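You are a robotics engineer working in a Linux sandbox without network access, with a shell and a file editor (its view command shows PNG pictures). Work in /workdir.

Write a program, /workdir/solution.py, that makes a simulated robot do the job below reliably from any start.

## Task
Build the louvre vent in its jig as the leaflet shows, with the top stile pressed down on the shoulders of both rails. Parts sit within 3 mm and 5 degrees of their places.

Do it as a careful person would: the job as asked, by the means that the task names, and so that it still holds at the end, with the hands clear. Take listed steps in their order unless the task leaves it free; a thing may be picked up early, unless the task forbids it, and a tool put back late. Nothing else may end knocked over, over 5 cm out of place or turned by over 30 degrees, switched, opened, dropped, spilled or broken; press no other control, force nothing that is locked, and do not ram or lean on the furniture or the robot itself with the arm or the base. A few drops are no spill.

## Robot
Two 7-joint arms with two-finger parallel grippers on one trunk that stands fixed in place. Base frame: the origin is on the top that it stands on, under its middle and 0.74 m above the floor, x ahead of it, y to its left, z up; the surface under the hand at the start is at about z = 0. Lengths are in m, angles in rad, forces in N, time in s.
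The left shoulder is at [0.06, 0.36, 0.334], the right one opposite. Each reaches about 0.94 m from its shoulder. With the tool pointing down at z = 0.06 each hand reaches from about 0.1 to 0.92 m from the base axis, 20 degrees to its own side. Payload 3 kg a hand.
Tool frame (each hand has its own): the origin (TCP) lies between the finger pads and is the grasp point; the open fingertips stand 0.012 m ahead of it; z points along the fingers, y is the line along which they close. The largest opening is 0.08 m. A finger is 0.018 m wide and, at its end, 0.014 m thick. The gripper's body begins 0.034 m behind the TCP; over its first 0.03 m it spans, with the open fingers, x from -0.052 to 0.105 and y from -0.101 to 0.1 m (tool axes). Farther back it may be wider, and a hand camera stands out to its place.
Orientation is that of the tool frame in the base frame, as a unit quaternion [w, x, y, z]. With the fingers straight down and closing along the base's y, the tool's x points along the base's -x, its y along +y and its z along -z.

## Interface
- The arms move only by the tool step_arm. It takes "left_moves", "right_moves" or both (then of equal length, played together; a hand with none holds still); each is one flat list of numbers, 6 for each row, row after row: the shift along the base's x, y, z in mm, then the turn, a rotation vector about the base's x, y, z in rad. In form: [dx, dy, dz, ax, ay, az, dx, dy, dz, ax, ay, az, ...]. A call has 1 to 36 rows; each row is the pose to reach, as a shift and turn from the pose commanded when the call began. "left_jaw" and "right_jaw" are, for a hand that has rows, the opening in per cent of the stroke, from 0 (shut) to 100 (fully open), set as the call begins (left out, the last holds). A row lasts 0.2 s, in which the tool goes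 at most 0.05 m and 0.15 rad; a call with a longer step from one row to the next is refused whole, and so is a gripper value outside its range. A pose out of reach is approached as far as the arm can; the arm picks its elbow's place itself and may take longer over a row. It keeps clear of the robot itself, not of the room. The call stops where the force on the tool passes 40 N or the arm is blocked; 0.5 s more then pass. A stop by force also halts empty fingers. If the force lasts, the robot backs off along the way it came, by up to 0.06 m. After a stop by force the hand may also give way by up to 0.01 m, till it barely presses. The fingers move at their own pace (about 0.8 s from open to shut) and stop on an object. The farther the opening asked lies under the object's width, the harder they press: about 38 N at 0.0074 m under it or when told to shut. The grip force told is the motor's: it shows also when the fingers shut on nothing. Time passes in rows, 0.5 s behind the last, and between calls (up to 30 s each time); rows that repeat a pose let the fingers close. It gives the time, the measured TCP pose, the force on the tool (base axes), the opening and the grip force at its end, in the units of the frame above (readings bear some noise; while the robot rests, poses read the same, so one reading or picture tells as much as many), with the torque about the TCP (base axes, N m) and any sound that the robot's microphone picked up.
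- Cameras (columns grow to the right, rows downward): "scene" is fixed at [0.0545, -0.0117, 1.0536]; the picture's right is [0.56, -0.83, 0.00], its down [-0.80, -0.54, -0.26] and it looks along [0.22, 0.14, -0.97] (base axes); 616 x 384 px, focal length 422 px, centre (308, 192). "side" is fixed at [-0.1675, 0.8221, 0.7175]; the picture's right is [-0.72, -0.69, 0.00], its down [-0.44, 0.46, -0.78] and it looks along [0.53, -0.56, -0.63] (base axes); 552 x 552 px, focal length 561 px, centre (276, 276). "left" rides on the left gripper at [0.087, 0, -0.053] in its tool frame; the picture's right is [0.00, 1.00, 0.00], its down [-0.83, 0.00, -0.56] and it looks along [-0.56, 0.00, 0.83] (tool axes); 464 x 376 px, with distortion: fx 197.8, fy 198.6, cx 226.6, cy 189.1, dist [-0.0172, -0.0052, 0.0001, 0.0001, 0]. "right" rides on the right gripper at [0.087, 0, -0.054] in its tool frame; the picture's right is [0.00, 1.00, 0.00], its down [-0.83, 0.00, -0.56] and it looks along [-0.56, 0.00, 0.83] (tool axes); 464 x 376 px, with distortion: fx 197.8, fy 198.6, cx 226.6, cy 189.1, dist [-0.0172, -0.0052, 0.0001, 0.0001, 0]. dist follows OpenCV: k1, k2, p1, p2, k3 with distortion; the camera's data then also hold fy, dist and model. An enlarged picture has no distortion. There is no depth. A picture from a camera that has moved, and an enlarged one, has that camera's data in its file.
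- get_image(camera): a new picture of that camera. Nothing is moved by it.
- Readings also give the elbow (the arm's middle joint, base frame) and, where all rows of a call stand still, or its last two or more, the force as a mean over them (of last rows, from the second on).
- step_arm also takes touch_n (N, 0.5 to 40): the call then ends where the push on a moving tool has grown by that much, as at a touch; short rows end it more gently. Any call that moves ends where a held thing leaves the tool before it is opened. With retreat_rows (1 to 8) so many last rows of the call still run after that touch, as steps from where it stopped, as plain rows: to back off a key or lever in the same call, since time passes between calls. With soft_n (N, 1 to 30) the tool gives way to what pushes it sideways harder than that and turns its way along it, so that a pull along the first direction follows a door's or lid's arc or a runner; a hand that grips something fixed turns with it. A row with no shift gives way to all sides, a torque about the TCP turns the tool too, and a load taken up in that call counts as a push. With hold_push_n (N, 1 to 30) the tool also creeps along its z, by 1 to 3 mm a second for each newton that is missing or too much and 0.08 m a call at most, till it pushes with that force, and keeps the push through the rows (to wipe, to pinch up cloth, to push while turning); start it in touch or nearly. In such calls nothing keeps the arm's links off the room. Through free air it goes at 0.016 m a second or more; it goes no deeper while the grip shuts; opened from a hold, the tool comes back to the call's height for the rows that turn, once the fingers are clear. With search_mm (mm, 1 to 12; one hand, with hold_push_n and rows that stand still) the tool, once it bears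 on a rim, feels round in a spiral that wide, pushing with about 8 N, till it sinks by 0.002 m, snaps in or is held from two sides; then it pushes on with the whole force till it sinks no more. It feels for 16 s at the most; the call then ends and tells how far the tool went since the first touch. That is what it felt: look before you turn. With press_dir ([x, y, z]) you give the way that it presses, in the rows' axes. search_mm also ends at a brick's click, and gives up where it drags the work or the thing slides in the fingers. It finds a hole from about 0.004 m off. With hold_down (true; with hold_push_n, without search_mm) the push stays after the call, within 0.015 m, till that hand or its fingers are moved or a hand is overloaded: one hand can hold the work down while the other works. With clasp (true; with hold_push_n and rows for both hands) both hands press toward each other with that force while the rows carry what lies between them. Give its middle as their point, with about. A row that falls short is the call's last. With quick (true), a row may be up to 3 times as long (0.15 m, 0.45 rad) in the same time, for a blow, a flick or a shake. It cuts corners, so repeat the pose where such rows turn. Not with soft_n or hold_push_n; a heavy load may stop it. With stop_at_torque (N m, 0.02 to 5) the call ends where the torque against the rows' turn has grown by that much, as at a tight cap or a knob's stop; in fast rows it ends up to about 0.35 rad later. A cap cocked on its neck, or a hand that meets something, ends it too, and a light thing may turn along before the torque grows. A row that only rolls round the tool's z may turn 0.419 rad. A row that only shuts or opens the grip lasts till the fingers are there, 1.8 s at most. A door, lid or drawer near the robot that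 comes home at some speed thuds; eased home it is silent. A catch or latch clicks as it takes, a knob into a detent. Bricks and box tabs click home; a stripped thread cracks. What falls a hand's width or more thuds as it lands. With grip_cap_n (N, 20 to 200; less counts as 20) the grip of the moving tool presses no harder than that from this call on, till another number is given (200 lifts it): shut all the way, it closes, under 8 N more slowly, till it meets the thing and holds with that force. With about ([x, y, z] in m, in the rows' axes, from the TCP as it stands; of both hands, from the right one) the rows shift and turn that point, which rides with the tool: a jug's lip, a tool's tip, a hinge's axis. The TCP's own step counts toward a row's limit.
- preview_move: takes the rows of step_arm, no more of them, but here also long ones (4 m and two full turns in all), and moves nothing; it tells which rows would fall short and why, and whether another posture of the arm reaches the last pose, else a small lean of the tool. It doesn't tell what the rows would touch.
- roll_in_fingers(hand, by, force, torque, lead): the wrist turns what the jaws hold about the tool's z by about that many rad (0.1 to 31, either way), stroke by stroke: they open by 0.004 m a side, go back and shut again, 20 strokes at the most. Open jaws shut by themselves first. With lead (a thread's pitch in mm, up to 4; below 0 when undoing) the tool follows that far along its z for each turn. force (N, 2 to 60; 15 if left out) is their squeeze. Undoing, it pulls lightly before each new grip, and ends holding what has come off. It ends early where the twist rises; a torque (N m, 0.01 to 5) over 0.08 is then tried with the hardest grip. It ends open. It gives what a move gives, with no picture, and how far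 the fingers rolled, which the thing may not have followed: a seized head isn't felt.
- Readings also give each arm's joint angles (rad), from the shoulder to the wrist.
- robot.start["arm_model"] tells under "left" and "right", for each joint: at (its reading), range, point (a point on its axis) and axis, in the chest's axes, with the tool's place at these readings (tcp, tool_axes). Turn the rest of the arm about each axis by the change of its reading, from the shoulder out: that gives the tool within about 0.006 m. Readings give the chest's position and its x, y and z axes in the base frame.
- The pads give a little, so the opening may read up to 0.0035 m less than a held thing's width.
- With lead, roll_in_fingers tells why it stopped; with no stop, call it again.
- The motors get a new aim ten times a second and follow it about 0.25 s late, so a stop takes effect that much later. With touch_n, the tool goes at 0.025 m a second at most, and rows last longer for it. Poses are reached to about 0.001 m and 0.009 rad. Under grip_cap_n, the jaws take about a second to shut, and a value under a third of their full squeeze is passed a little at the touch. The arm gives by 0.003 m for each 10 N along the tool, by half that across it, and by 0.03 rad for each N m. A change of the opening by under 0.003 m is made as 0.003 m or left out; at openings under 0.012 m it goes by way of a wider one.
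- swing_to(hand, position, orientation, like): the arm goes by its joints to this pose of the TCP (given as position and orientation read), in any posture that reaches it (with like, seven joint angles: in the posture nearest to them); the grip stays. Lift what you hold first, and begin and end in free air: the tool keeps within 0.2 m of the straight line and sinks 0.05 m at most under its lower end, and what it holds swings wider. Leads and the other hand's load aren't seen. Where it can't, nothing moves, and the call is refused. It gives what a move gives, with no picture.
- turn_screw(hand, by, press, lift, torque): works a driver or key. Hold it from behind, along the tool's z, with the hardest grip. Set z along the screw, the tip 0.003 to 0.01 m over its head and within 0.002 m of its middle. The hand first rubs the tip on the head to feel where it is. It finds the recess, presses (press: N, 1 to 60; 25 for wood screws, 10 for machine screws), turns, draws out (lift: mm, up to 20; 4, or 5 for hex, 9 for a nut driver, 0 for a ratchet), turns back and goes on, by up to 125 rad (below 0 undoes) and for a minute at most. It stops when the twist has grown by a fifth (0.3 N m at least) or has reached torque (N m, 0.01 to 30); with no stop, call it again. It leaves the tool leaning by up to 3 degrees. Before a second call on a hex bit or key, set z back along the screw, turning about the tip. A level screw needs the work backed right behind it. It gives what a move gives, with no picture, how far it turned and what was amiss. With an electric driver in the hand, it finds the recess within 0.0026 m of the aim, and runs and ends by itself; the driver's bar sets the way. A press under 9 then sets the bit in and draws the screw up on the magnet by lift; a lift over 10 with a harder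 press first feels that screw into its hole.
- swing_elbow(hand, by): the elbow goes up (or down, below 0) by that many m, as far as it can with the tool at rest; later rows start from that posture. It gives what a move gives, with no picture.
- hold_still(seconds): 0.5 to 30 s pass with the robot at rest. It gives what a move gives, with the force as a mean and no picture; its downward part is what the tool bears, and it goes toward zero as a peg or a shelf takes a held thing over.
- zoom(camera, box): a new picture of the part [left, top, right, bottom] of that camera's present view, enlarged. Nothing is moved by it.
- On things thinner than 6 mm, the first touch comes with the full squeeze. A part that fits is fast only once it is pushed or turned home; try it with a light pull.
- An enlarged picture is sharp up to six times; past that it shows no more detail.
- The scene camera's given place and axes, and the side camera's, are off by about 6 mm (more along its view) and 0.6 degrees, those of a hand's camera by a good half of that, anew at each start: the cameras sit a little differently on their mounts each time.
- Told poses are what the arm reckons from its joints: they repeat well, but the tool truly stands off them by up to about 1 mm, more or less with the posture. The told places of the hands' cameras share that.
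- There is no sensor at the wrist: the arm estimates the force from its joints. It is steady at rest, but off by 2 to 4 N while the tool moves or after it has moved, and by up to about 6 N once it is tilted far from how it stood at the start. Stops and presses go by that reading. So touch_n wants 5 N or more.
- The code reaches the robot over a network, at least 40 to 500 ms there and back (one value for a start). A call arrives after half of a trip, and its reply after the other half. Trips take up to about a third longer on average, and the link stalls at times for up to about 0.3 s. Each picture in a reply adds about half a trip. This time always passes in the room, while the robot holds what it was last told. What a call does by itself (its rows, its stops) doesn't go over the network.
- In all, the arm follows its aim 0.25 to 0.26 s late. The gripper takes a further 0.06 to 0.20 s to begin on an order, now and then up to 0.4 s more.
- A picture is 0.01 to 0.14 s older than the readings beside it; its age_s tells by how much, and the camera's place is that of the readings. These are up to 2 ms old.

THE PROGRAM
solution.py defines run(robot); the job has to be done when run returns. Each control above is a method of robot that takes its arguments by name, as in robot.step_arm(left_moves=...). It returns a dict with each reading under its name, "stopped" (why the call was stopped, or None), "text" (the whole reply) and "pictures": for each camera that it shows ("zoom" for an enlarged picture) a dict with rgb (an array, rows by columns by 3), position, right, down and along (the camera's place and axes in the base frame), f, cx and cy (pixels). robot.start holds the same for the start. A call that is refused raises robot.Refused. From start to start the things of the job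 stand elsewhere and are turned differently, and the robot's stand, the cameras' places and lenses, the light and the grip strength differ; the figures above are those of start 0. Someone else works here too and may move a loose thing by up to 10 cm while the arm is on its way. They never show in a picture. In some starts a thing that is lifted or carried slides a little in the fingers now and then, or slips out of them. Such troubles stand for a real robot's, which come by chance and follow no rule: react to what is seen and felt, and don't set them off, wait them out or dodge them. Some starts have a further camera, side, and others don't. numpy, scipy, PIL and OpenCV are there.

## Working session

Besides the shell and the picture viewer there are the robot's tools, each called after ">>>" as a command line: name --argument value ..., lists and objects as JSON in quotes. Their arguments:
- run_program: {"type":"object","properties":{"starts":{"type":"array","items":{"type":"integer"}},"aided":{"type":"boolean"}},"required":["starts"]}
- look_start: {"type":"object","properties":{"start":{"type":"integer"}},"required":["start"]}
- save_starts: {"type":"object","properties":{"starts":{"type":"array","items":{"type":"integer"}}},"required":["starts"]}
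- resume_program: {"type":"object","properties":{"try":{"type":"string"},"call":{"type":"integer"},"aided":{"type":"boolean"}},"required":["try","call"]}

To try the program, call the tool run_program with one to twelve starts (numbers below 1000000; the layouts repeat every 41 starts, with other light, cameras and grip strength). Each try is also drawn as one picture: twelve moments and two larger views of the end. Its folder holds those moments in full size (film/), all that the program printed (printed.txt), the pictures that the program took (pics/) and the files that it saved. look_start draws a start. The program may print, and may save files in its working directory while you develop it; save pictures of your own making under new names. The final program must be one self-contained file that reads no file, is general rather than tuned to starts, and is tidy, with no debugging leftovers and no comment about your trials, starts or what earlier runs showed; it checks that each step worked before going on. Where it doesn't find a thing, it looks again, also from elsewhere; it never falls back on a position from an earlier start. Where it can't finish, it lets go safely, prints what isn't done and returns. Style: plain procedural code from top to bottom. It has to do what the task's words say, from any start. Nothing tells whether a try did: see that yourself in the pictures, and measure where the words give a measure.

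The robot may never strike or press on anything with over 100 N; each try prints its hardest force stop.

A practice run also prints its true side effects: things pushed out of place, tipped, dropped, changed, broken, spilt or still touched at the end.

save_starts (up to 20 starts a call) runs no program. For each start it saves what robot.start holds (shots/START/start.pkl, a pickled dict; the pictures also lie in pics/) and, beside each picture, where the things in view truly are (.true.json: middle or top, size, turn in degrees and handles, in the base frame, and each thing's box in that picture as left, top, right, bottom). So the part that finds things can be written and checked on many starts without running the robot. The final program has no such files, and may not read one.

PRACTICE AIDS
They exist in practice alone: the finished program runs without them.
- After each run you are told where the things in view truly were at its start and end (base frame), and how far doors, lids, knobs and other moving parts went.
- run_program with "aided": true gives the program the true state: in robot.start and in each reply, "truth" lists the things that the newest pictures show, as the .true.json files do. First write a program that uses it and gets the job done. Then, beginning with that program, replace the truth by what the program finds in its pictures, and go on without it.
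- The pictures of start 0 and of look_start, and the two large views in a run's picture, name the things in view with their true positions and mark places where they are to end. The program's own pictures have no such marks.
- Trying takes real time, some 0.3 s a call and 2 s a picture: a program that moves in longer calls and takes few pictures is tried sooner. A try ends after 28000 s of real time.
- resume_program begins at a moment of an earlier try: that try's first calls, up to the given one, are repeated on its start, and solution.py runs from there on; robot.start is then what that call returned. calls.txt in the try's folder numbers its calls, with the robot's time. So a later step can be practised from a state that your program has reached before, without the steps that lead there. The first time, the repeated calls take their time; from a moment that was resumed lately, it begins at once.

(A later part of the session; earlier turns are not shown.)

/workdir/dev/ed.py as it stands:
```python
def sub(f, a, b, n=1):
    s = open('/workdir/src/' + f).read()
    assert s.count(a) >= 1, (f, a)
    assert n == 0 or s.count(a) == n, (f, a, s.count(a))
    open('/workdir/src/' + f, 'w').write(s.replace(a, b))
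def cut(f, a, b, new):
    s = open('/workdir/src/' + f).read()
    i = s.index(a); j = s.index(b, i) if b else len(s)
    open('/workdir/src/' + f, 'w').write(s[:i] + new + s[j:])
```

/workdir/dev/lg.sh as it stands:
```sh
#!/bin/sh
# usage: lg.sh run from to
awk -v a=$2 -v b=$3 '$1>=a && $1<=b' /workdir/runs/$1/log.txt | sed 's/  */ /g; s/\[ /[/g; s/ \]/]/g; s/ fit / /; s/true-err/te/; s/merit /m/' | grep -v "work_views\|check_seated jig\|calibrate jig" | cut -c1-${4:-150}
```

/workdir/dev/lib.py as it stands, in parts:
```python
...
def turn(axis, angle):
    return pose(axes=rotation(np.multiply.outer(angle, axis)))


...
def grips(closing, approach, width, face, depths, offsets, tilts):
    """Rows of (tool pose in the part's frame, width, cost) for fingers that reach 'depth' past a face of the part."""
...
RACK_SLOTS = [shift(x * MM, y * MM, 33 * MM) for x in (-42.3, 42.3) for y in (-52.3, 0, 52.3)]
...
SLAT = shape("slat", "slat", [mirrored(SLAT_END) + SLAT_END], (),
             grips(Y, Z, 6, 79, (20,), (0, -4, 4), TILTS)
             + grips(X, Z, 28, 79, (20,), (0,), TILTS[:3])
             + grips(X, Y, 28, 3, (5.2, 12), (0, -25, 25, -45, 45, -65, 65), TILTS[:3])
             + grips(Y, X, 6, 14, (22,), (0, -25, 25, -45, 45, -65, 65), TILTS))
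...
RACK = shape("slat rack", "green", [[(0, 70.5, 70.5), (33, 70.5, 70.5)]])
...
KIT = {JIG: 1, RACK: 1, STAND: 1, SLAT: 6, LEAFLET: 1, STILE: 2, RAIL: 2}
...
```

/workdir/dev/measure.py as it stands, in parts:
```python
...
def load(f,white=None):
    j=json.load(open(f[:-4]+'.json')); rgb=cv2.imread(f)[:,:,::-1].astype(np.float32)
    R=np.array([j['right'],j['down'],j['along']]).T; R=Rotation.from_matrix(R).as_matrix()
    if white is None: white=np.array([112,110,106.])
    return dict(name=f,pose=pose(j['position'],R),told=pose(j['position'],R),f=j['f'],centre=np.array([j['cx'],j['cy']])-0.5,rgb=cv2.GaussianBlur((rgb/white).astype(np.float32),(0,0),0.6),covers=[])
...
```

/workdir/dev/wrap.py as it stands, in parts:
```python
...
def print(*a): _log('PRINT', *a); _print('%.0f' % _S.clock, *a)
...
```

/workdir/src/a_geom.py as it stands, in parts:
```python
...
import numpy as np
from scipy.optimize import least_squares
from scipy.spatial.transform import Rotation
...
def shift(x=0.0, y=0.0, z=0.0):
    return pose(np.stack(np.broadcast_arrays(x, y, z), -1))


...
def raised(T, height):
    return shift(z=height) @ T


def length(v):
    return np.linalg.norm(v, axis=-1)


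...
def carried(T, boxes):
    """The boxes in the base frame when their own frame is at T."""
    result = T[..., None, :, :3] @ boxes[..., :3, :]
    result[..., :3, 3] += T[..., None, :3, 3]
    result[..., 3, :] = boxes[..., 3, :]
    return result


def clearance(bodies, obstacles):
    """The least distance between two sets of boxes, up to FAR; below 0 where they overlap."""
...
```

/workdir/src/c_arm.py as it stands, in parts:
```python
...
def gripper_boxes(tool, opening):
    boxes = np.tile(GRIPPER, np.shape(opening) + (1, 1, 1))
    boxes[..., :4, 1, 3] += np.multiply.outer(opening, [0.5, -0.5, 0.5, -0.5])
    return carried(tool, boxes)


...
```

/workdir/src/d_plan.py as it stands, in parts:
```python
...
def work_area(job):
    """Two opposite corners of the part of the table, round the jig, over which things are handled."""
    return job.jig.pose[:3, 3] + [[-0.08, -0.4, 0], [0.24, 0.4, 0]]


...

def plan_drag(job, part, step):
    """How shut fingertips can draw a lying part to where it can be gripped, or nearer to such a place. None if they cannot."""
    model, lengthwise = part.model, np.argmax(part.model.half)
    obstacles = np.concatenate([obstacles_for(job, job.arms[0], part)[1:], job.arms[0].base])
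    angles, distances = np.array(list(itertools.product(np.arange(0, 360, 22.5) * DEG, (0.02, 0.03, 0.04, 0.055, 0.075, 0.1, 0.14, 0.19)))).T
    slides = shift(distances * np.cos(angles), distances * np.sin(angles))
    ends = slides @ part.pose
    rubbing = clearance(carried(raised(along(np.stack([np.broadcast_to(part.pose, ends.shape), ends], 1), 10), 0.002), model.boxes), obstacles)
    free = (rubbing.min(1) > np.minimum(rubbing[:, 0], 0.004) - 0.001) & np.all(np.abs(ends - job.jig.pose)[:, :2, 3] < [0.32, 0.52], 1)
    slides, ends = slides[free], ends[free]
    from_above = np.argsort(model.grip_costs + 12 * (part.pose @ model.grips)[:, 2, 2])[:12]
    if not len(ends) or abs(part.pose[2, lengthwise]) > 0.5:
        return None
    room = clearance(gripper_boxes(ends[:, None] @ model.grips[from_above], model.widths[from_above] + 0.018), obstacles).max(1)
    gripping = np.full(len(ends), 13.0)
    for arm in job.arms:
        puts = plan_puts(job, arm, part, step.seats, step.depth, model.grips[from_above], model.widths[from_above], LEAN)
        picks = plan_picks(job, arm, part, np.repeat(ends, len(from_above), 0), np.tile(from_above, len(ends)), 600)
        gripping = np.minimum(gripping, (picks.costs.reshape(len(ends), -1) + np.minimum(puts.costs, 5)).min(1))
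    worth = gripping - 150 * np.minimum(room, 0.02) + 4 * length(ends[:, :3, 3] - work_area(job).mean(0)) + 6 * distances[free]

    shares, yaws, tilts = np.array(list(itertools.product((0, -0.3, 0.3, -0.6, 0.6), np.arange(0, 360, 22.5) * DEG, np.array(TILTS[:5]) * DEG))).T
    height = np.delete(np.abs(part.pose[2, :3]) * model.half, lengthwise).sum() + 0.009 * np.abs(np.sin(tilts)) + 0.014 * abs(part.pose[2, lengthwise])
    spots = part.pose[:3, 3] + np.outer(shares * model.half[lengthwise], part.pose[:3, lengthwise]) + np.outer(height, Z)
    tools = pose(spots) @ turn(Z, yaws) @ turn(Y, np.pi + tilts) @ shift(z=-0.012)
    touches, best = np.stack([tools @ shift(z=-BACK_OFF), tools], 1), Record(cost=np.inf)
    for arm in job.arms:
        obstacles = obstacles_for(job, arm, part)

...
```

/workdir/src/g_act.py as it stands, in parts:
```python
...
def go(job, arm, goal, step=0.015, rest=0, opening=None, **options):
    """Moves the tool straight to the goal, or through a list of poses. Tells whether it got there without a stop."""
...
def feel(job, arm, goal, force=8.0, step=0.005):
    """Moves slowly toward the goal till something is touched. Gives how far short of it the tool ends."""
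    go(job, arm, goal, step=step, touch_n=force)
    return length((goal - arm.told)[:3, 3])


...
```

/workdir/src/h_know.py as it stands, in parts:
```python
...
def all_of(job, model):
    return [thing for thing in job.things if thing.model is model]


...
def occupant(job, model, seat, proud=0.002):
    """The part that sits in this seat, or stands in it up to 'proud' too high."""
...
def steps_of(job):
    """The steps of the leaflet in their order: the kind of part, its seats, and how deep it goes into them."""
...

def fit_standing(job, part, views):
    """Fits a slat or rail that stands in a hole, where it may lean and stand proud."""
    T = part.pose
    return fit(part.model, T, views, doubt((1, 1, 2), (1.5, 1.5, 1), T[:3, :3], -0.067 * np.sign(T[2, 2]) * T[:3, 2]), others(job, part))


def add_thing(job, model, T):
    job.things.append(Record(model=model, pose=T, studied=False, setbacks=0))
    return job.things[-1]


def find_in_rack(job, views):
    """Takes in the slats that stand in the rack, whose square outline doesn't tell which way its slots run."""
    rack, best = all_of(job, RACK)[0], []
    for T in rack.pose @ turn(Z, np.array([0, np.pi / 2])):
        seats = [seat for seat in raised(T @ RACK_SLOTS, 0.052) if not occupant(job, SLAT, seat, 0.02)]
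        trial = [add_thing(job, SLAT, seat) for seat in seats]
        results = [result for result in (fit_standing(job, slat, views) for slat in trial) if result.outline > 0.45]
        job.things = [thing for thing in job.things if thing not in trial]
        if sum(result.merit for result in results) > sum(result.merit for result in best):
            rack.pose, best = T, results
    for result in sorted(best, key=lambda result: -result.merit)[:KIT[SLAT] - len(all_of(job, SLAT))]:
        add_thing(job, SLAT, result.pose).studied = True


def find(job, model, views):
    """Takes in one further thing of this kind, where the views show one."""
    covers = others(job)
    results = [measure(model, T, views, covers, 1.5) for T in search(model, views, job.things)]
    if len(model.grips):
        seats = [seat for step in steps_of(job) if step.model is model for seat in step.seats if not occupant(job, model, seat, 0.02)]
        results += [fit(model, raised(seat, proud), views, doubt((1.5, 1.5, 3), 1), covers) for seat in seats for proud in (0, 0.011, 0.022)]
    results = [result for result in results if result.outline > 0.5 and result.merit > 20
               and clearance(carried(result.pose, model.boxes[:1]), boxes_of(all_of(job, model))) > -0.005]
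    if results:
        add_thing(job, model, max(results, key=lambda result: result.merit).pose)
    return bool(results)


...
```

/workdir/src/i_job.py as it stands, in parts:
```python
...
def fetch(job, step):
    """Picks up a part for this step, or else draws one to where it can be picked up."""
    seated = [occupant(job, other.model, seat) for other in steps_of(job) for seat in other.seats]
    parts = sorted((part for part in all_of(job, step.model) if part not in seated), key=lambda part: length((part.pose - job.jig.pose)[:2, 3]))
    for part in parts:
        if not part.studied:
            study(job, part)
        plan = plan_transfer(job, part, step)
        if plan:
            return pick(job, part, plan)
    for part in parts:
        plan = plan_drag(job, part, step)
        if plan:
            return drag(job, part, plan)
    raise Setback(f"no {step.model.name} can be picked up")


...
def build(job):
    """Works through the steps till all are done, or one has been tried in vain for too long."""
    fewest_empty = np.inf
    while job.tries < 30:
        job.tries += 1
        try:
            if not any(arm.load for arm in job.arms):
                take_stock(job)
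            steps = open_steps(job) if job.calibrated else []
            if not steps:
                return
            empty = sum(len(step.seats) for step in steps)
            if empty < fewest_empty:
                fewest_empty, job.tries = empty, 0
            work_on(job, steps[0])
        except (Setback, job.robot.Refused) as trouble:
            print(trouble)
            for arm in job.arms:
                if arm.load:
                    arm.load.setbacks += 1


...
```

View /workdir/shots/8/pics/000_scene.png

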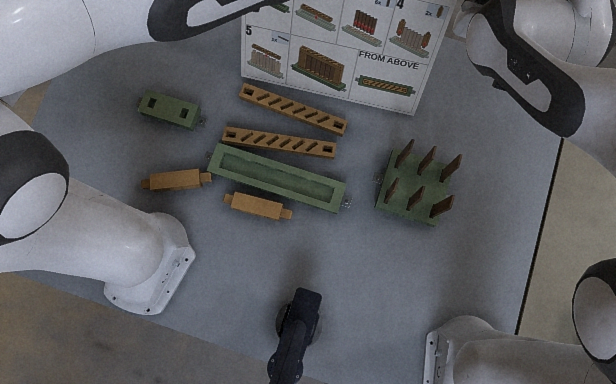

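View /workdir/shots/8/pics/000_side.png

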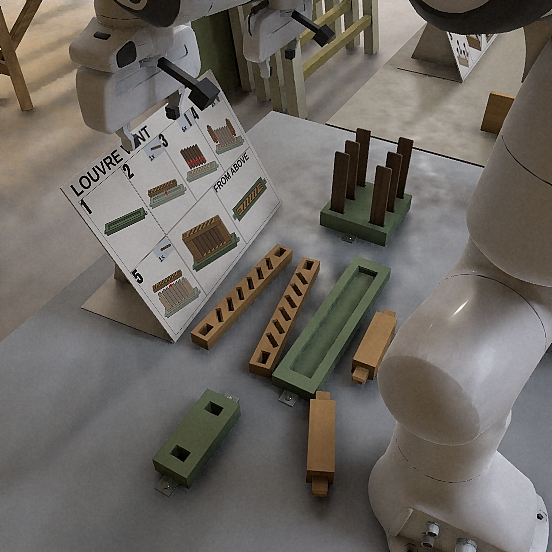

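```bash
cd /workdir; PYTHONPATH=dev python3 - <<'EOF'
from ed import *
sub('d_plan.py','''def plan_drag(job, part, step):
''','''def ways_left(job, part, places, numbers, obstacles):
    """How far a lying part has yet to be drawn from each of these places, round the obstacles, till a hand has room for one of these grips."""
    model, steps = part.model, np.arange(-16, 17) * 0.012
    cells = shift(*np.meshgrid(steps, steps)) @ part.pose
    free = clearance(carried(raised(cells, 0.002), model.boxes), obstacles) > -0.003
    tight = np.concatenate([obstacles, [arm.keep_out for arm in job.arms]])
    room = np.max([clearance(gripper_boxes(cells @ model.grips[k], model.widths[k] + 0.018), tight) for k in numbers], 0)
    ways = 0.5 * length(cells[..., :3, 3] - work_area(job).mean(0)) + 15 * np.maximum(0.012 - room, 0)
    for _ in range(30):
        ways = np.where(free, np.minimum(ways, minimum_filter(ways, 3) + 0.012), np.inf)
    return (ways + 2 * length((cells - places[:, None, None])[..., :3, 3])).min((1, 2))


def plan_drag(job, part, step):
''')
sub('d_plan.py','''    room = clearance(gripper_boxes(ends[:, None] @ model.grips[from_above], model.widths[from_above] + 0.018), obstacles).max(1)
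''','')
sub('d_plan.py','''    worth = gripping - 150 * np.minimum(room, 0.02) + 4 * length(ends[:, :3, 3] - work_area(job).mean(0)) + 6 * distances[free]
''','''    worth = gripping + 40 * ways_left(job, part, ends, from_above[:6], obstacles) + 6 * distances[free]
''')
sub('a_geom.py','from scipy.optimize','from scipy.ndimage import minimum_filter\nfrom scipy.optimize')
EOF
./build.sh; cd dev; (OMP_NUM_THREADS=1 timeout 560 python3 t_plan.py 0,1,2 8 > /tmp/a.txt &  OMP_NUM_THREADS=1 timeout 560 python3 t_plan.py 0,1 21 27 > /tmp/b.txt; wait); cat /tmp/a.txt /tmp/b.txt
```

```text
8 0 stile:r2  rail:(Dr [209. 169.]>[-55.   0.])rh7  rail:(Dr [208. 363.]>[ 0. 20.])(Dr [208. 383.]>[69. 29.])lh8  stile:lh10 t77
8 1 stile:r3  rail:(Dr [171. 212.]>[-21. -21.])rh7  rail:(Dr [217. 430.]>[ 51. -21.])lh9  stile:r2 t62
8 2 stile:r2  rail:rh7  rail:lh9  stile:r3 t12
21 0 stile:r1  rail:lh6  rail:(Dr [202. 377.]>[ 92. -38.])lh9  stile:lh10 t33
27 0 stile:r4  rail:rh6  rail:(Dr [29. 90.]>[20.  0.])(Dr [49. 90.]>[ 0. 20.])(Dr [ 49. 110.]>[14. 14.])(Dr [ 63. 124.]>[-8. 18.])rh11  stile:r2 t110
21 1 stile:r1  rail:lh6  rail:(Dr [175. 316.]>[-38. -92.])rh7  stile:rh9 t25
27 1 stile:l2  rail:rh6  rail:(Dr [ 35. 203.]>[20.  0.])(Dr [ 55. 203.]>[ 37. -15.])(Dr [ 92. 188.]>[20.  0.])(Dr [112. 188.]>[-20.   0.])(Dr [ 92. 188.]>[-20.   0.])(Dr [ 72. 188.]>[20.  0.])(Dr [ 92. 188.]>[18.  8.])(Dr [111. 196.]>[-20.   0.])(Dr [ 91. 196.]>[69. 29.])rh12  stile:(Dl [363.  -6.]>[-37.  15.])l1 t197
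```

```bash
cd /workdir/dev; (OMP_NUM_THREADS=1 nohup python3 t_plan.py 0,3 > plan_c.txt 2>&1 &); cat t_swings.py; ls ../runs/020_*/swings.pkl; grep -h "STOP\|SWING" ../runs/020_*/log.txt | cut -c1-200 | head -70
```

```text
import sys,pickle,glob,numpy as np
import matplotlib; matplotlib.use('Agg'); import matplotlib.pyplot as plt
np.set_printoptions(precision=2,suppress=True,linewidth=200)
S=[dict(s,run=f) for f in sys.argv[1:] for s in pickle.load(open(f'/workdir/runs/{f}/swings.pkl','rb'))]
for s in S:
    o=s['q1']-s['like']; o2=o.copy(); o2[0]=o[0]+o[2]; o2[2]=0
    if np.abs(o2).max()>0.08 or np.abs(o).max()>0.3 or s['stopped']: print(s['run'],'%.0f'%s['t1'],s['arm'],s['load'],'like',s['like'],'off',o,(s['stopped'] or '')[:60])
d=np.array([np.abs(s['q1']-s['q0']) for s in S]); t=np.array([s['t1']-s['t0'] for s in S]); p=np.array([s['path'] for s in S])
f,a=plt.subplots(1,2,figsize=(12,5)); a[0].plot(d.max(1),t,'.',ms=3); a[0].set_ylim(0,7); a[1].plot(p,t,'.',ms=3); a[1].set_ylim(0,7); plt.savefig('/workdir/view/sw.png',dpi=80)
../runs/020_start0/swings.pkl
../runs/020_start16/swings.pkl
../runs/020_start22/swings.pkl
../runs/020_start8/swings.pkl
  19.4   SWING right off [-0.07, 0.0, 0.06, -0.0, 0.01, 0.01, -0.01]
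  67.4 SWING left off [-0.13, 0.0, 0.13, -0.0, 0.01, 0.01, -0.0]
  83.2 SWING right off [-0.08, 0.0, 0.07, -0.0, 0.0, 0.0, -0.0]
 286.1   SWING right off [0.06, 0.03, -0.06, 0.0, -0.05, -0.01, 0.03]
 432.6   SWING right off [0.03, -0.03, -0.07, 0.01, 0.06, -0.02, -0.02]
 451.0   SWING left off [0.1, 0.0, -0.1, -0.0, -0.01, 0.0, 0.01]
 579.1   SWING right off [-0.03, 0.0, 0.06, -0.01, -0.04, 0.02, 0.01]
 648.4   SWING left off [-0.1, -0.0, 0.1, 0.0, 0.01, 0.0, -0.01]
 682.2   STOP stopped (right hand): the held thing left the tool; the commanded pose is now the measured one gaps 0.0 0.0
 686.1 SWING right off [-0.05, -0.0, 0.05, 0.0, -0.0, -0.0, 0.0]
 695.1 SWING left off [-0.23, -0.0, 0.23, -0.0, 0.01, -0.0, -0.01]
 720.5   SWING left off [0.06, -0.01, -0.06, 0.0, 0.01, -0.0, -0.01]
 796.0     SWING right off [-0.07, -0.0, 0.07, -0.0, 0.0, 0.01, -0.0]
  63.5 SWING left off [-0.1, -0.0, 0.1, 0.0, 0.01, -0.0, -0.0]
  65.0 SWING left off [0.08, 0.0, -0.08, -0.0, 0.01, 0.01, -0.0]
  67.8 SWING left off [-0.08, -0.01, 0.08, -0.0, 0.01, 0.01, -0.01]
  89.4 SWING right off [0.19, 0.0, -0.19, 0.0, -0.02, -0.0, 0.02]
 124.8   SWING right off [-0.06, 0.0, 0.06, -0.0, 0.02, 0.0, -0.01]
 157.6   STOP stopped in row 12 (right hand): the force on the tool passed its limit at 40 N (the readings are from after the stop); the commanded pose is now the measured one gaps 0.0799 0.034
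 173.1   SWING left off [0.12, -0.0, -0.12, -0.0, 0.0, 0.0, 0.0]
 223.5   SWING right off [-0.07, 0.01, 0.07, 0.0, -0.01, -0.0, 0.01]
 224.9   SWING right off [-0.1, 0.01, 0.1, 0.0, -0.01, 0.0, 0.01]
 244.1   SWING right off [0.04, 0.06, -0.04, 0.01, -0.05, -0.04, 0.05]
 306.4   SWING left off [0.12, -0.0, -0.12, 0.0, -0.0, -0.0, 0.01]
 315.9   SWING left off [0.23, -0.0, -0.23, 0.0, -0.0, -0.0, 0.01]
 317.8   SWING left off [0.1, 0.0, -0.1, -0.0, 0.0, 0.0, -0.0]
 349.6   SWING right off [0.02, 0.05, -0.02, -0.0, -0.06, 0.01, 0.05]
 351.0   SWING right off [0.04, 0.04, -0.04, -0.0, -0.05, 0.02, 0.04]
 427.3   SWING right off [-0.05, -0.0, 0.05, -0.0, -0.0, 0.01, 0.0]
 576.5   SWING right off [-0.07, 0.0, 0.07, -0.0, -0.0, 0.0, 0.0]
 606.6   SWING left off [-0.09, -0.0, 0.1, 0.01, -0.01, -0.01, 0.01]
 609.1   SWING left off [-0.1, 0.0, 0.1, -0.0, -0.01, 0.0, 0.01]
 624.1   SWING left off [-0.12, -0.0, 0.12, 0.0, 0.01, -0.0, -0.01]
 628.8   SWING left off [-0.05, -0.0, 0.05, -0.0, 0.01, 0.0, -0.01]
 668.1   SWING right off [-0.08, -0.0, 0.09, 0.0, -0.01, 0.0, 0.01]
 709.4   SWING left off [-0.08, 0.0, 0.08, -0.0, -0.01, 0.01, 0.0]
 734.2   SWING right off [-0.1, -0.0, 0.1, 0.0, -0.01, -0.0, 0.0]
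 790.2   SWING right off [-0.06, -0.0, 0.06, 0.0, -0.0, -0.0, 0.0]
 821.8 SWING left off [-0.15, -0.0, 0.15, -0.0, 0.01, -0.0, -0.01]
 823.6 SWING left off [0.06, -0.0, -0.06, 0.0, -0.0, -0.0, 0.01]
 832.0   SWING left off [-0.16, -0.0, 0.16, 0.0, 0.0, -0.0, -0.0]
 873.2 SWING right off [-0.05, 0.01, 0.05, -0.0, -0.02, 0.0, 0.01]
 884.6   SWING left off [-0.08, -0.0, 0.08, 0.0, 0.01, -0.0, -0.01]
 923.3 SWING right off [-0.06, 0.0, 0.06, -0.0, 0.0, 0.0, 0.0]
 940.9   SWING right off [-0.05, 0.0, 0.05, 0.0, 0.0, -0.0, 0.0]
 979.4 SWING right off [-0.02, 0.01, 0.05, -0.01, -0.04, 0.01, 0.02]
1023.3   SWING right off [-0.06, -0.0, 0.05, 0.0, 0.01, -0.0, -0.01]
1068.5 SWING right off [-0.06, -0.0, 0.06, 0.0, -0.0, -0.0, 0.0]
1078.7 SWING left off [-0.06, -0.02, 0.05, -0.01, 0.02, 0.02, -0.03]
1088.3   SWING left off [0.07, -0.0, -0.07, -0.0, 0.0, 0.0, 0.0]
1154.3   SWING right off [-0.08, 0.0, 0.08, -0.0, 0.01, 0.0, -0.01]
1277.8   SWING right off [-0.09, 0.0, 0.09, -0.0, 0.0, -0.0, -0.0]
1310.9 SWING left off [0.07, 0.0, -0.07, 0.0, -0.01, 0.0, 0.01]
1312.9 SWING left off [0.05, 0.01, -0.05, 0.0, -0.01, -0.01, 0.01]
1363.2 SWING right off [-0.08, -0.01, 0.08, 0.01, 0.0, -0.01, -0.0]
1419.1 SWING right off [-0.06, -0.0, 0.05, 0.0, 0.01, -0.0, -0.01]
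1427.8 SWING left off [-0.06, 0.0, 0.06, 0.0, 0.0, 0.0, -0.0]
1431.9 SWING left off [0.08, 0.0, -0.08, 0.0, 0.0, 0.0, -0.01]
1439.3   SWING left off [-0.09, 0.0, 0.09, 0.0, -0.0, -0.0, 0.0]
1452.6   SWING right off [-0.05, 0.0, 0.05, -0.0, 0.0, 0.0, 0.0]
1507.5   SWING right off [-0.06, -0.0, 0.06, 0.0, 0.01, -0.0, -0.0]
1539.2 SWING left off [-0.08, -0.0, 0.08, 0.0, 0.01, -0.01, -0.01]
1552.7   SWING left off [0.06, 0.0, -0.06, -0.0, 0.01, 0.0, -0.01]
1610.9   SWING left off [0.09, -0.0, -0.09, 0.0, 0.01, 0.01, -0.01]
1719.0   SWING left off [-0.09, 0.01, 0.09, -0.0, -0.01, 0.01, 0.01]
1722.8   SWING left off [-0.09, -0.0, 0.08, 0.0, 0.01, -0.0, -0.01]
1738.3   SWING right off [-0.06, 0.0, 0.06, -0.0, 0.01, 0.0, -0.01]
1779.8   SWING left off [-0.18, 0.0, 0.19, 0.0, 0.0, -0.0, -0.01]
1802.4   SWING right off [-0.07, -0.0, 0.07, -0.0, -0.0, 0.0, 0.0]
1858.4   SWING right off [-0.05, -0.0, 0.05, 0.0, 0.0, 0.0, -0.0]
```

```bash
cd /workdir/dev; cat > t_swings.py <<'EOF'
import sys,pickle,glob,numpy as np
np.set_printoptions(precision=2,suppress=True,linewidth=200)
S=[dict(s,run=f) for f in sys.argv[1:] for s in pickle.load(open(f'/workdir/runs/{f}/swings.pkl','rb'))]
for s in S:
    o=s['q1']-s['like']; o2=o.copy(); o2[0]=o[0]+o[2]; o2[2]=0
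    if np.abs(o2).max()>0.12 or np.abs(o).max()>0.3 or s['stopped']: print(s['run'],'%.0f'%s['t1'],s['arm'],s['load'],'like',s['like'],'off',o,(s['stopped'] or '')[:60])
for run in sys.argv[1:]:
    R=[s for s in S if s['run']==run]
    d=np.array([np.abs(s['q1']-s['q0']).max() for s in R]); t=np.array([s['t1']-s['t0'] for s in R]); p=np.array([s['path'] for s in R])
    print(run,len(R))
    for lo,hi in ((0,.2),(.2,.5),(.5,1),(1,1.5),(1.5,2),(2,3),(3,6)):
        m=(d>=lo)&(d<hi)
        if m.any(): print('  d',lo,hi,m.sum(),'t',np.quantile(t[m],[0,.1,.5,.9,1]))
EOF
python3 t_swings.py 020_start0 020_start16 020_start22 020_start8; python3 -c "
import pickle
S=pickle.load(open('/workdir/runs/020_start0/swings.pkl','rb'))
print(S[10]['text'])"; ./lg.sh 020_start22 140 165 230
```

```text
020_start0 682 right stile like [ 0.02  0.71  0.97  1.81 -0.69  1.   -0.38] off [ 0.01 -0.01 -0.02  0.    0.01 -0.01 -0.  ] stopped (right hand): the held thing left the tool; the comm
020_start22 209 right None like [-0.06  0.9   1.27  1.68  1.61  1.06 -2.2 ] off [ 0.3  -0.33 -0.52  0.02  0.33  0.32  0.05] 
020_start22 1105 left None like [ 0.12  0.02 -0.51  2.75  0.02  0.37  1.16] off [ 0.33  0.01 -0.32 -0.    0.01  0.   -0.  ] 
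020_start22 1997 left None like [-0.33 -0.02 -0.16  2.79 -0.01  0.37 -0.88] off [-0.49 -0.    0.49 -0.    0.03  0.   -0.02] 
020_start8 246 right slat like [ 0.74  0.22  0.48  2.17 -0.14  0.78 -2.61] off [-0.61 -0.28  0.27  0.26  0.25 -0.04  0.91] stopped (right hand): the held thing left the tool; the comm
020_start8 1484 left None like [ 1.34 -1.17  0.72  2.17  0.13  1.06 -1.26] off [ 0.29  0.21 -0.07 -0.   -0.36  0.01  0.27] 
020_start0 111
  d 0 0.2 10 t [ 1.1  1.1  3.4  7.8 30.3]
  d 0.2 0.5 19 t [ 1.3   1.4   1.6   3.88 32.  ]
  d 0.5 1 44 t [ 1.6   1.9   2.65  4.5  27.3 ]
  d 1 1.5 23 t [2.3  2.4  2.9  4.78 8.3 ]
  d 1.5 2 10 t [ 3.3   3.39  4.    8.51 10.4 ]
  d 2 3 4 t [3.7  3.91 4.45 4.5  4.5 ]
  d 3 6 1 t [6. 6. 6. 6. 6.]
020_start16 470
  d 0 0.2 36 t [ 0.9   1.    1.1  10.05 29.4 ]
  d 0.2 0.5 68 t [ 1.    1.2   1.75  3.8  31.5 ]
  d 0.5 1 217 t [ 1.4  1.7  2.4  3.9 15.8]
  d 1 1.5 80 t [ 2.1   2.39  2.8   5.5  10.8 ]
  d 1.5 2 40 t [ 2.9   2.9   3.4   4.43 10.9 ]
  d 2 3 26 t [ 3.4   3.9   4.55 12.65 13.  ]
  d 3 6 3 t [ 5.2   6.6  12.2  13.16 13.4 ]
020_start22 304
  d 0 0.2 13 t [ 0.9   1.    2.1   5.72 31.2 ]
  d 0.2 0.5 55 t [ 1.2   1.4   1.8   4.14 31.8 ]
  d 0.5 1 112 t [1.6  1.9  2.25 4.5  6.5 ]
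  d 1 1.5 70 t [2.2  2.49 2.9  4.81 7.2 ]
  d 1.5 2 26 t [2.9 3.2 3.4 3.7 4. ]
  d 2 3 24 t [3.6 3.8 4.4 4.8 5. ]
  d 3 6 4 t [5.   5.24 5.85 8.28 9.3 ]
020_start8 483
  d 0 0.2 52 t [ 1.1  1.1  1.3  3.2 32.4]
  d 0.2 0.5 52 t [ 1.3   1.5   1.85  4.89 32.  ]
  d 0.5 1 225 t [ 1.8   2.1   3.    4.22 20.6 ]
  d 1 1.5 83 t [ 2.4  2.8  3.5  7.3 18.1]
  d 1.5 2 41 t [ 3.1  3.3  4.  17.4 19.1]
  d 2 3 23 t [ 3.9   4.36  6.   18.28 20.3 ]
  d 3 6 7 t [ 6.    6.   18.6  21.24 21.3 ]
clock: 31.0
left_position: [0.3317, 0.5478, 0.4816]
left_orientation: [0.098, 0.711, 0.674, -0.176]
left_force: [0.4, 1.2, 0.3]
left_wrist_torque: [-0.04, 0.08, 0.03]
left_finger_gap: 0.0799
left_grasp_force: 0.0
left_joint angles: [0.014, -0.606, -0.557, 2.15, -0.005, 1.799, -2.042]
left_elbow: [-0
 142.0 look_again stile f010 out 0.97 ends 0.89 n 98 m152 d [-0.8 0.3 -0.4] [0. 0. 0.1] te [-0. 0.2 0.3]
 148.4 closed right gap 34.0 of 34.0
 151.5 measured_near stile f011 out 0.97 ends 0.94 n 115 m180 d [0.3 -0. -0.5] [-0.2 0. 0.2] te [0.6 0.2 0.2]
 151.5 put right the bottom stile cost 0.7
 155.4 measured_near stile f012 out 0.98 ends 0.94 n 155 m218 d [0. -0.1 -0.1] [0.2 0. 0.3] te [0.5 0.3 -0.]
 159.0 measured_near stile f013 out 0.98 ends 0.94 n 143 m211 d [0.2 0.1 -1.2] [-0.2 0. 0.1] te [0.6 -0.1 0.]
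 163.8 feel right F 18 short 8.8 at [135.2 100.1 39.3] force [1.4 -2. 1.2] load [135.4 100.3 23.8]
```

```bash
cd /workdir/dev; ./lg.sh 020_start16 135 180 250; grep -n "STOP" ../runs/020_start*/log.txt | cut -c1-220; ./lg.sh 020_start8 400 460 220
```

```text
 135.3 look_again stile f010 out 0.97 ends 0.90 n 101 m157 d [0. -0. 0.2] [-0.1 0. 0.] te [0.1 -0.9 0.3]
 141.2 closed right gap 34.0 of 34.0
 144.2 measured_near stile f011 out 0.98 ends 0.94 n 157 m225 d [-0.1 -0.8 0.1] [-0. 0. 0.3] te [-0.4 -0.5 0.1]
 144.2 put right the bottom stile cost 0.7
 149.1 measured_near stile f012 out 0.97 ends 0.94 n 156 m231 d [0.3 0. 0.1] [0.1 0. 0.2] te [0.3 -0.7 0.2]
 152.8 measured_near stile f013 out 0.98 ends 0.94 n 152 m240 d [0.2 -0. -0.4] [-0.2 0. 0.1] te [-0.2 -0.8 0.3]
 157.6 STOP stopped in row 12 (right hand): the force on the tool passed its limit at 40 N (the readings are from after the stop); the commanded pose is now the measured one gaps 0.0799 0.034
 157.6 feel right F 18 short 6.3 at [134.8 101. 35.8] force [0.9 -0.6 -1.] load [135. 100.3 21.2]
 161.5 check_seated stile f014 out 0.98 ends 0.93 n 155 m276 d [-0.2 0.2 -0.2] [-0. 0.2 -0.1] te [-0.2 -0.3 -0.2]
 161.5 pick left slat at [168.3 -146. 85.9] grip [0. 0. 71.] z[0. 0. -1.] y[0. 1. 0.] cost 7.9
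 173.1 SWING left off [0.12, -0.0, -0.12, -0.0, 0.0, 0.0, 0.0]
 174.8 look_again slat f015 out 0.95 ends 0.96 n 117 m93 d [-1.4 0. -1.8] [-0.4 -0.9 -0.1] te [-1.1 0. -0.9]
../runs/020_start0/log.txt:147: 682.2   STOP stopped (right hand): the held thing left the tool; the commanded pose is now the measured one gaps 0.0 0.0
../runs/020_start16/log.txt:27: 157.6   STOP stopped in row 12 (right hand): the force on the tool passed its limit at 40 N (the readings are from after the stop); the commanded pose is now the measured one gaps 0.0799 0
../runs/020_start22/log.txt:49: 266.5   STOP stopped in row 7 (right hand): the held thing left the tool; the commanded pose is now the measured one gaps 0.0181 0.0
../runs/020_start22/log.txt:328:1754.3   STOP stopped in row 12 (left hand): the force on the tool passed its limit at 40 N (the readings are from after the stop); the commanded pose is now the measured one gaps 0.0 0.04
../runs/020_start8/log.txt:43: 246.1   STOP stopped (right hand): the held thing left the tool; the commanded pose is now the measured one gaps 0.0801 0.0
../runs/020_start8/log.txt:235:1543.9   STOP stopped in row 12 (right hand): the force on the tool passed its limit at 40 N (the readings are from after the stop); the commanded pose is now the measured one gaps 0.0265 0
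 401.8 feel left F 18 short 9.4 at [286.3 134.8 161.4] force [-1.3 0.1 1.2] load [285.9 134.9 91.]
 406.5 check_seated slat f036 out 0.97 ends 0.89 n 229 m131 d [-0. -0.3 -0.4] [-0. 0.1 0.] te [-0.1 1. -0.4]
 406.5 pick right slat at [411.2 -191.6 85.3] grip [0. 0. 71.] z[0. 0. -1.] y[1. 0. 0.] cost 1.4
 420.5 look_again slat f037 out 0.28 ends 0.20 n 140 m16 d [0. 2.4 -0.2] [-1.1 0.1 0.] te [9.2 10.8 0.1]
 420.5 PRINT the slat is not where it was
 431.3 SWING left off [-0.14, 0.0, 0.14, 0.0, 0.01, -0.01, -0.01]
 435.4 found (1 s) slat [412. -191. 86.] missing []
 435.4 pick right slat at [412.1 -191.2 85.6] grip [0. 0. 71.] z[0. 0. -1.] y[1. 0. 0.] cost 1.4
 447.3 look_again slat f038 out 0.20 ends 0.10 n 140 m7 d [-0.2 2. -0.1] [-0.7 -0. 0.] te [10. 10.8 0.6]
 447.3 PRINT the slat is not where it was
 456.4 found (2 s) slat [388. 83. 2.] missing []
 456.4 study slat
```

```bash
cd /workdir/dev; ./lg.sh 020_start22 1735 1775 250;  ./lg.sh 020_start8 1520 1560 250; grep -h "Hardest\|hardest" ../runs/020_*/* 2>/dev/null | head; grep -n "153\.\|157\." ../runs/020_start16/calls.txt | cut -c1-600 | head
```

```text
1747.4 SWING left off [-0.09, 0.0, 0.1, -0.0, 0.0, 0.01, 0.0]
1748.9 look_again rail f109 out 0.96 ends 0.92 n 132 m110 d [-0.2 -0.4 0.3] [0.2 0.1 -0.1] te [0.5 0.2 0.6]
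1754.3 STOP stopped in row 12 (left hand): the force on the tool passed its limit at 40 N (the readings are from after the stop); the commanded pose is now the measured one gaps 0.0 0.0481
1754.3 feel left F 6 short 5.6 at [428.7 468.7 46.1] force [-0.3 0.4 1.] load 
1759.5 feel left F 20 short 3.3 at [407.1 489.7 113.4] force [-1.5 1.5 -0.5] load 
1771.7 found (1 s) rail [403. 492. 16.] missing []
1771.7 study rail
1536.6 look_again rail f079 out 0.98 ends 0.98 n 125 m113 d [-0.4 -0.1 -0.2] [0.1 0.1 -0.] te [-0.2 0.6 -0.]
1543.9 STOP stopped in row 12 (right hand): the force on the tool passed its limit at 40 N (the readings are from after the stop); the commanded pose is now the measured one gaps 0.0265 0.0047
1543.9 feel right F 6 short 6.5 at [216. 346.3 48.4] force [0.2 0.2 -1.1] load 
1549.4 feel right F 20 short 4.8 at [233.5 367.4 111.3] force [-1.1 -1. -3.1] load 
61:61 153.0 s zoom
63:63 157.6 s step_arm
541:541 1153.1 s swing_to
543:543 1157.7 s swing_to
```

```bash
cd /workdir; PYTHONPATH=dev python3 - <<'EOF'
from ed import *
cut('h_know.py','def find_in_rack(job, views):','def find(job, model, views):','''def find_in_rack(job, views):
    """Takes in the slats that stand in the rack. They tell which way its slots run, as its square outline doesn't."""
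    rack, options = all_of(job, RACK)[0], []
    for T in rack.pose @ turn(Z, np.array([0, np.pi / 2])):
        seats = [seat for seat in raised(T @ RACK_SLOTS, 0.052) if not occupant(job, SLAT, seat, 0.02)]
        trial = [add_thing(job, SLAT, seat) for seat in seats]
        results = [result for result in (fit_standing(job, slat, views) for slat in trial) if result.outline > 0.45]
        job.things = [thing for thing in job.things if thing not in trial]
        options.append((-len(seats), sum(result.merit for result in results), T, results))
    rack.pose, results = max(options, key=lambda option: option[:2])[2:]
    for result in sorted(results, key=lambda result: -result.merit)[:KIT[SLAT] - len(all_of(job, SLAT))]:
        add_thing(job, SLAT, result.pose).studied = True


''')
sub('h_know.py','''def fit_standing(job''','''def loose(job, model):
    """The parts of this kind that are not built in, the nearest to the jig first."""
    seated = [occupant(job, step.model, seat) for step in steps_of(job) for seat in step.seats]
    return sorted((part for part in all_of(job, model) if part not in seated), key=lambda part: length((part.pose - job.jig.pose)[:2, 3]))


def fit_standing(job''')
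sub('i_job.py','''    seated = [occupant(job, other.model, seat) for other in steps_of(job) for seat in other.seats]
    parts = sorted((part for part in all_of(job, step.model) if part not in seated), key=lambda part: length((part.pose - job.jig.pose)[:2, 3]))
''','''    parts = loose(job, step.model)
''')
sub('i_job.py','''            if not steps:
                return
''','''            if not steps or not loose(job, steps[0].model):
                return
''')
sub('i_job.py','"""Works through the steps till all are done, or one has been tried in vain for too long."""','"""Works through the steps till all are done, a part cannot be found, or a step has been tried in vain for too long."""')
sub('g_act.py','go(job, arm, goal, step=step, touch_n=force)','go(job, arm, goal, step=step, rest=1, touch_n=force)')
EOF
./build.sh; cat dev/plan_c.txt
```

```text
0 0 stile:r1  rail:rh7  rail:lh7  stile:lh10 t15
1 0 stile:r2  rail:lh6  rail:rh7  stile:(Dl [527.  34.]>[-39.  39.])r1 t29
2 0 stile:r1  rail:rh7  rail:lh7  stile:rh10 t10
3 0 stile:l1  rail:rh6  rail:lh6  stile:r3 t9
```

>>> run_program --starts '[8,16,22,27]' --aided true

```text
start 8: the program ran to its end; ended at 1359 s after 548 calls; force stops 0; side effects: none; picture: runs/021_start8/film.png
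truly, at the start (base frame, m): slotted stile middle [0.366, 0.172, 0.012], turned -81.0 degrees; slotted stile middle [0.452, 0.167, 0.012], turned -93.0 degrees; vent rail middle [0.209, 0.169, 0.017], turned 4.0 degrees; vent rail middle [0.208, 0.363, 0.017], turned -155.0 degrees; louvre slat middle [0.318, -0.096, 0.085], turned 0.0 degrees; louvre slat middle [0.318, -0.148, 0.085], turned 0.0 degrees; louvre slat middle [0.318, -0.204, 0.085], turned 0.0 degrees; louvre slat middle [0.402, -0.1, 0.085], turned 0.0 degrees; louvre slat middle [0.402, -0.148, 0.085], turned 0.0 degrees; louvre slat middle [0.402, -0.2, 0.085], turned 0.0 degrees; leaflet middle [0.608, 0.111, 0.133], turned -86.0 degrees
truly, at the end (base frame, m): slotted stile middle [0.285, 0.15, 0.024], turned -90.0 degrees; slotted stile middle [0.285, 0.151, 0.158], turned 90.0 degrees; vent rail middle [0.285, 0.039, 0.091], turned 90.0 degrees; vent rail middle [0.286, 0.263, 0.091], turned 90.0 degrees; louvre slat middle [0.285, 0.225, 0.091], turned -45.0 degrees; louvre slat middle [0.285, 0.165, 0.091], turned 135.0 degrees; louvre slat middle [0.285, 0.105, 0.091], turned 135.0 degrees; louvre slat middle [0.285, 0.195, 0.091], turned -45.0 degrees; louvre slat middle [0.285, 0.135, 0.091], turned -45.0 degrees; louvre slat middle [0.285, 0.075, 0.091], turned -45.0 degrees
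288 the slat slipped out of the right hand
343 the slat slipped out of the right hand
729 no free way for the left arm
742 no free way for the left arm
1092 the rail slipped out of the left hand
1147 it found no way there; nothing moved
1358 The vent is built.
1358 cpu 319 s real 2218 s calls 548

start 16: the program ran to its end; ended at 733 s after 389 calls; force stops 0; side effects: none; picture: runs/021_start16/film.png
truly, at the start (base frame, m): slotted stile middle [0.21, 0.088, 0.012], turned -90.0 degrees; slotted stile middle [0.304, 0.08, 0.012], turned -105.0 degrees; vent rail middle [0.29, 0.272, 0.017], turned -108.0 degrees; vent rail middle [0.326, 0.39, 0.017], turned 52.0 degrees; louvre slat middle [0.168, -0.146, 0.085], turned 0.0 degrees; louvre slat middle [0.168, -0.198, 0.085], turned 0.0 degrees; louvre slat middle [0.168, -0.254, 0.085], turned 0.0 degrees; louvre slat middle [0.252, -0.15, 0.085], turned 0.0 degrees; louvre slat middle [0.252, -0.198, 0.085], turned 0.0 degrees; louvre slat middle [0.252, -0.25, 0.085], turned 0.0 degrees; leaflet middle [0.484, 0.1, 0.133], turned -90.0 degrees
truly, at the end (base frame, m): slotted stile middle [0.135, 0.1, 0.024], turned -90.0 degrees; slotted stile middle [0.135, 0.1, 0.158], turned -90.0 degrees; vent rail middle [0.135, -0.012, 0.091], turned 90.0 degrees; vent rail middle [0.135, 0.212, 0.091], turned 90.0 degrees; louvre slat middle [0.135, 0.175, 0.091], turned -45.0 degrees; louvre slat middle [0.135, 0.115, 0.091], turned -45.0 degrees; louvre slat middle [0.135, 0.055, 0.091], turned 135.0 degrees; louvre slat middle [0.135, 0.145, 0.091], turned 135.0 degrees; louvre slat middle [0.135, 0.085, 0.091], turned -45.0 degrees; louvre slat middle [0.135, 0.025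, 0.091], turned -45.0 degrees
222 it found no way there; nothing moved
222 it found no way there; nothing moved
222 it found no way there; nothing moved
733 The vent is built.
733 cpu 149 s real 1293 s calls 389

start 22: the program ran to its end; ended at 872 s after 452 calls; force stops 0; side effects: none; picture: runs/021_start22/film.png
truly, at the start (base frame, m): slotted stile middle [0.233, 0.091, 0.012], turned -97.0 degrees; slotted stile middle [0.314, 0.099, 0.012], turned 88.0 degrees; vent rail middle [0.212, 0.543, 0.017], turned 106.0 degrees; vent rail middle [0.285, 0.329, 0.017], turned -173.0 degrees; louvre slat middle [0.168, -0.146, 0.085], turned 0.0 degrees; louvre slat middle [0.168, -0.198, 0.085], turned 0.0 degrees; louvre slat middle [0.168, -0.254, 0.085], turned 0.0 degrees; louvre slat middle [0.252, -0.15, 0.085], turned 0.0 degrees; louvre slat middle [0.252, -0.198, 0.085], turned 0.0 degrees; louvre slat middle [0.252, -0.25, 0.085], turned 0.0 degrees; leaflet middle [0.476, 0.123, 0.133], turned -87.0 degrees
truly, at the end (base frame, m): slotted stile middle [0.135, 0.1, 0.024], turned 90.0 degrees; slotted stile middle [0.135, 0.1, 0.158], turned -90.0 degrees; vent rail middle [0.135, 0.212, 0.091], turned 90.0 degrees; vent rail middle [0.135, -0.012, 0.091], turned -90.0 degrees; louvre slat middle [0.135, 0.175, 0.091], turned -45.0 degrees; louvre slat middle [0.135, 0.115, 0.091], turned -45.0 degrees; louvre slat middle [0.135, 0.055, 0.091], turned -45.0 degrees; louvre slat middle [0.135, 0.145, 0.091], turned 135.0 degrees; louvre slat middle [0.135, 0.085, 0.091], turned -45.0 degrees; louvre slat middle [0.135, 0.025, 0.091], turned -45.0 degrees
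155 the stile slipped out of the right hand
288 the slat slipped out of the left hand
302 no free way for the right arm
386 it found no way there; nothing moved
386 it found no way there; nothing moved
392 it found no way there; nothing moved
822 the stile in the right hand was not seen well enough
872 The vent is built.
872 cpu 190 s real 1614 s calls 452

start 27: the program ran to its end; ended at 506 s after 241 calls; force stops 1, the hardest at 40 N; side effects: none; picture: runs/021_start27/film.png
truly, at the start (base frame, m): slotted stile middle [0.256, 0.057, 0.012], turned -93.0 degrees; slotted stile middle [0.34, 0.047, 0.012], turned -91.0 degrees; vent rail middle [0.37, 0.275, 0.017], turned 121.0 degrees; vent rail middle [0.029, 0.09, 0.017], turned -100.0 degrees; louvre slat middle [0.218, -0.246, 0.085], turned 0.0 degrees; louvre slat middle [0.218, -0.298, 0.085], turned 0.0 degrees; louvre slat middle [0.218, -0.354, 0.085], turned 0.0 degrees; louvre slat middle [0.302, -0.25, 0.085], turned 0.0 degrees; louvre slat middle [0.302, -0.298, 0.085], turned 0.0 degrees; louvre slat middle [0.302, -0.35, 0.085], turned 0.0 degrees; leaflet middle [0.513, -0.017, 0.133], turned -91.0 degrees
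truly, at the end (base frame, m): slotted stile middle [0.185, 0.0, 0.024], turned -90.0 degrees; slotted stile middle [0.34, 0.047, 0.012], turned -91.0 degrees; vent rail middle [0.37, 0.275, 0.017], turned 121.0 degrees; vent rail middle [0.029, 0.09, 0.017], turned -100.0 degrees; louvre slat middle [0.185, 0.075, 0.091], turned 135.0 degrees; louvre slat middle [0.185, 0.016, 0.091], turned -45.0 degrees; louvre slat middle [0.185, -0.045, 0.091], turned -45.0 degrees; louvre slat middle [0.185, 0.045, 0.091], turned 135.0 degrees; louvre slat middle [0.185, -0.015, 0.091], turned 135.0 degrees; louvre slat middle [0.184, -0.075, 0.091], turned 135.0 degrees
142 the right hand did not get hold of the stile
466 no free way for the left arm
466 no free way for the left arm
466 no free way for the left arm
466 no free way for the left arm
466 no free way for the left arm
466 no free way for the left arm
466 no free way for the left arm
466 no free way for the left arm
466 no free way for the left arm
466 no free way for the left arm
466 no free way for the left arm
466 no free way for the left arm
466 no free way for the left arm
466 no free way for the left arm
466 no free way for the left arm
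466 no free way for the left arm
466 no free way for the left arm
466 no free way for the left arm
466 no free way for the left arm
466 no free way for the left arm
466 no free way for the left arm
466 no free way for the left arm
466 no free way for the left arm
466 no free way for the left arm
466 no free way for the left arm
466 no free way for the left arm
466 no free way for the left arm
466 no free way for the left arm
466 no free way for the left arm
466 no free way for the left arm
466 no free way for the left arm
466 no free way for the left arm
506 Not done: the rails, the top stile
506 cpu 904 s real 1748 s calls 241
```

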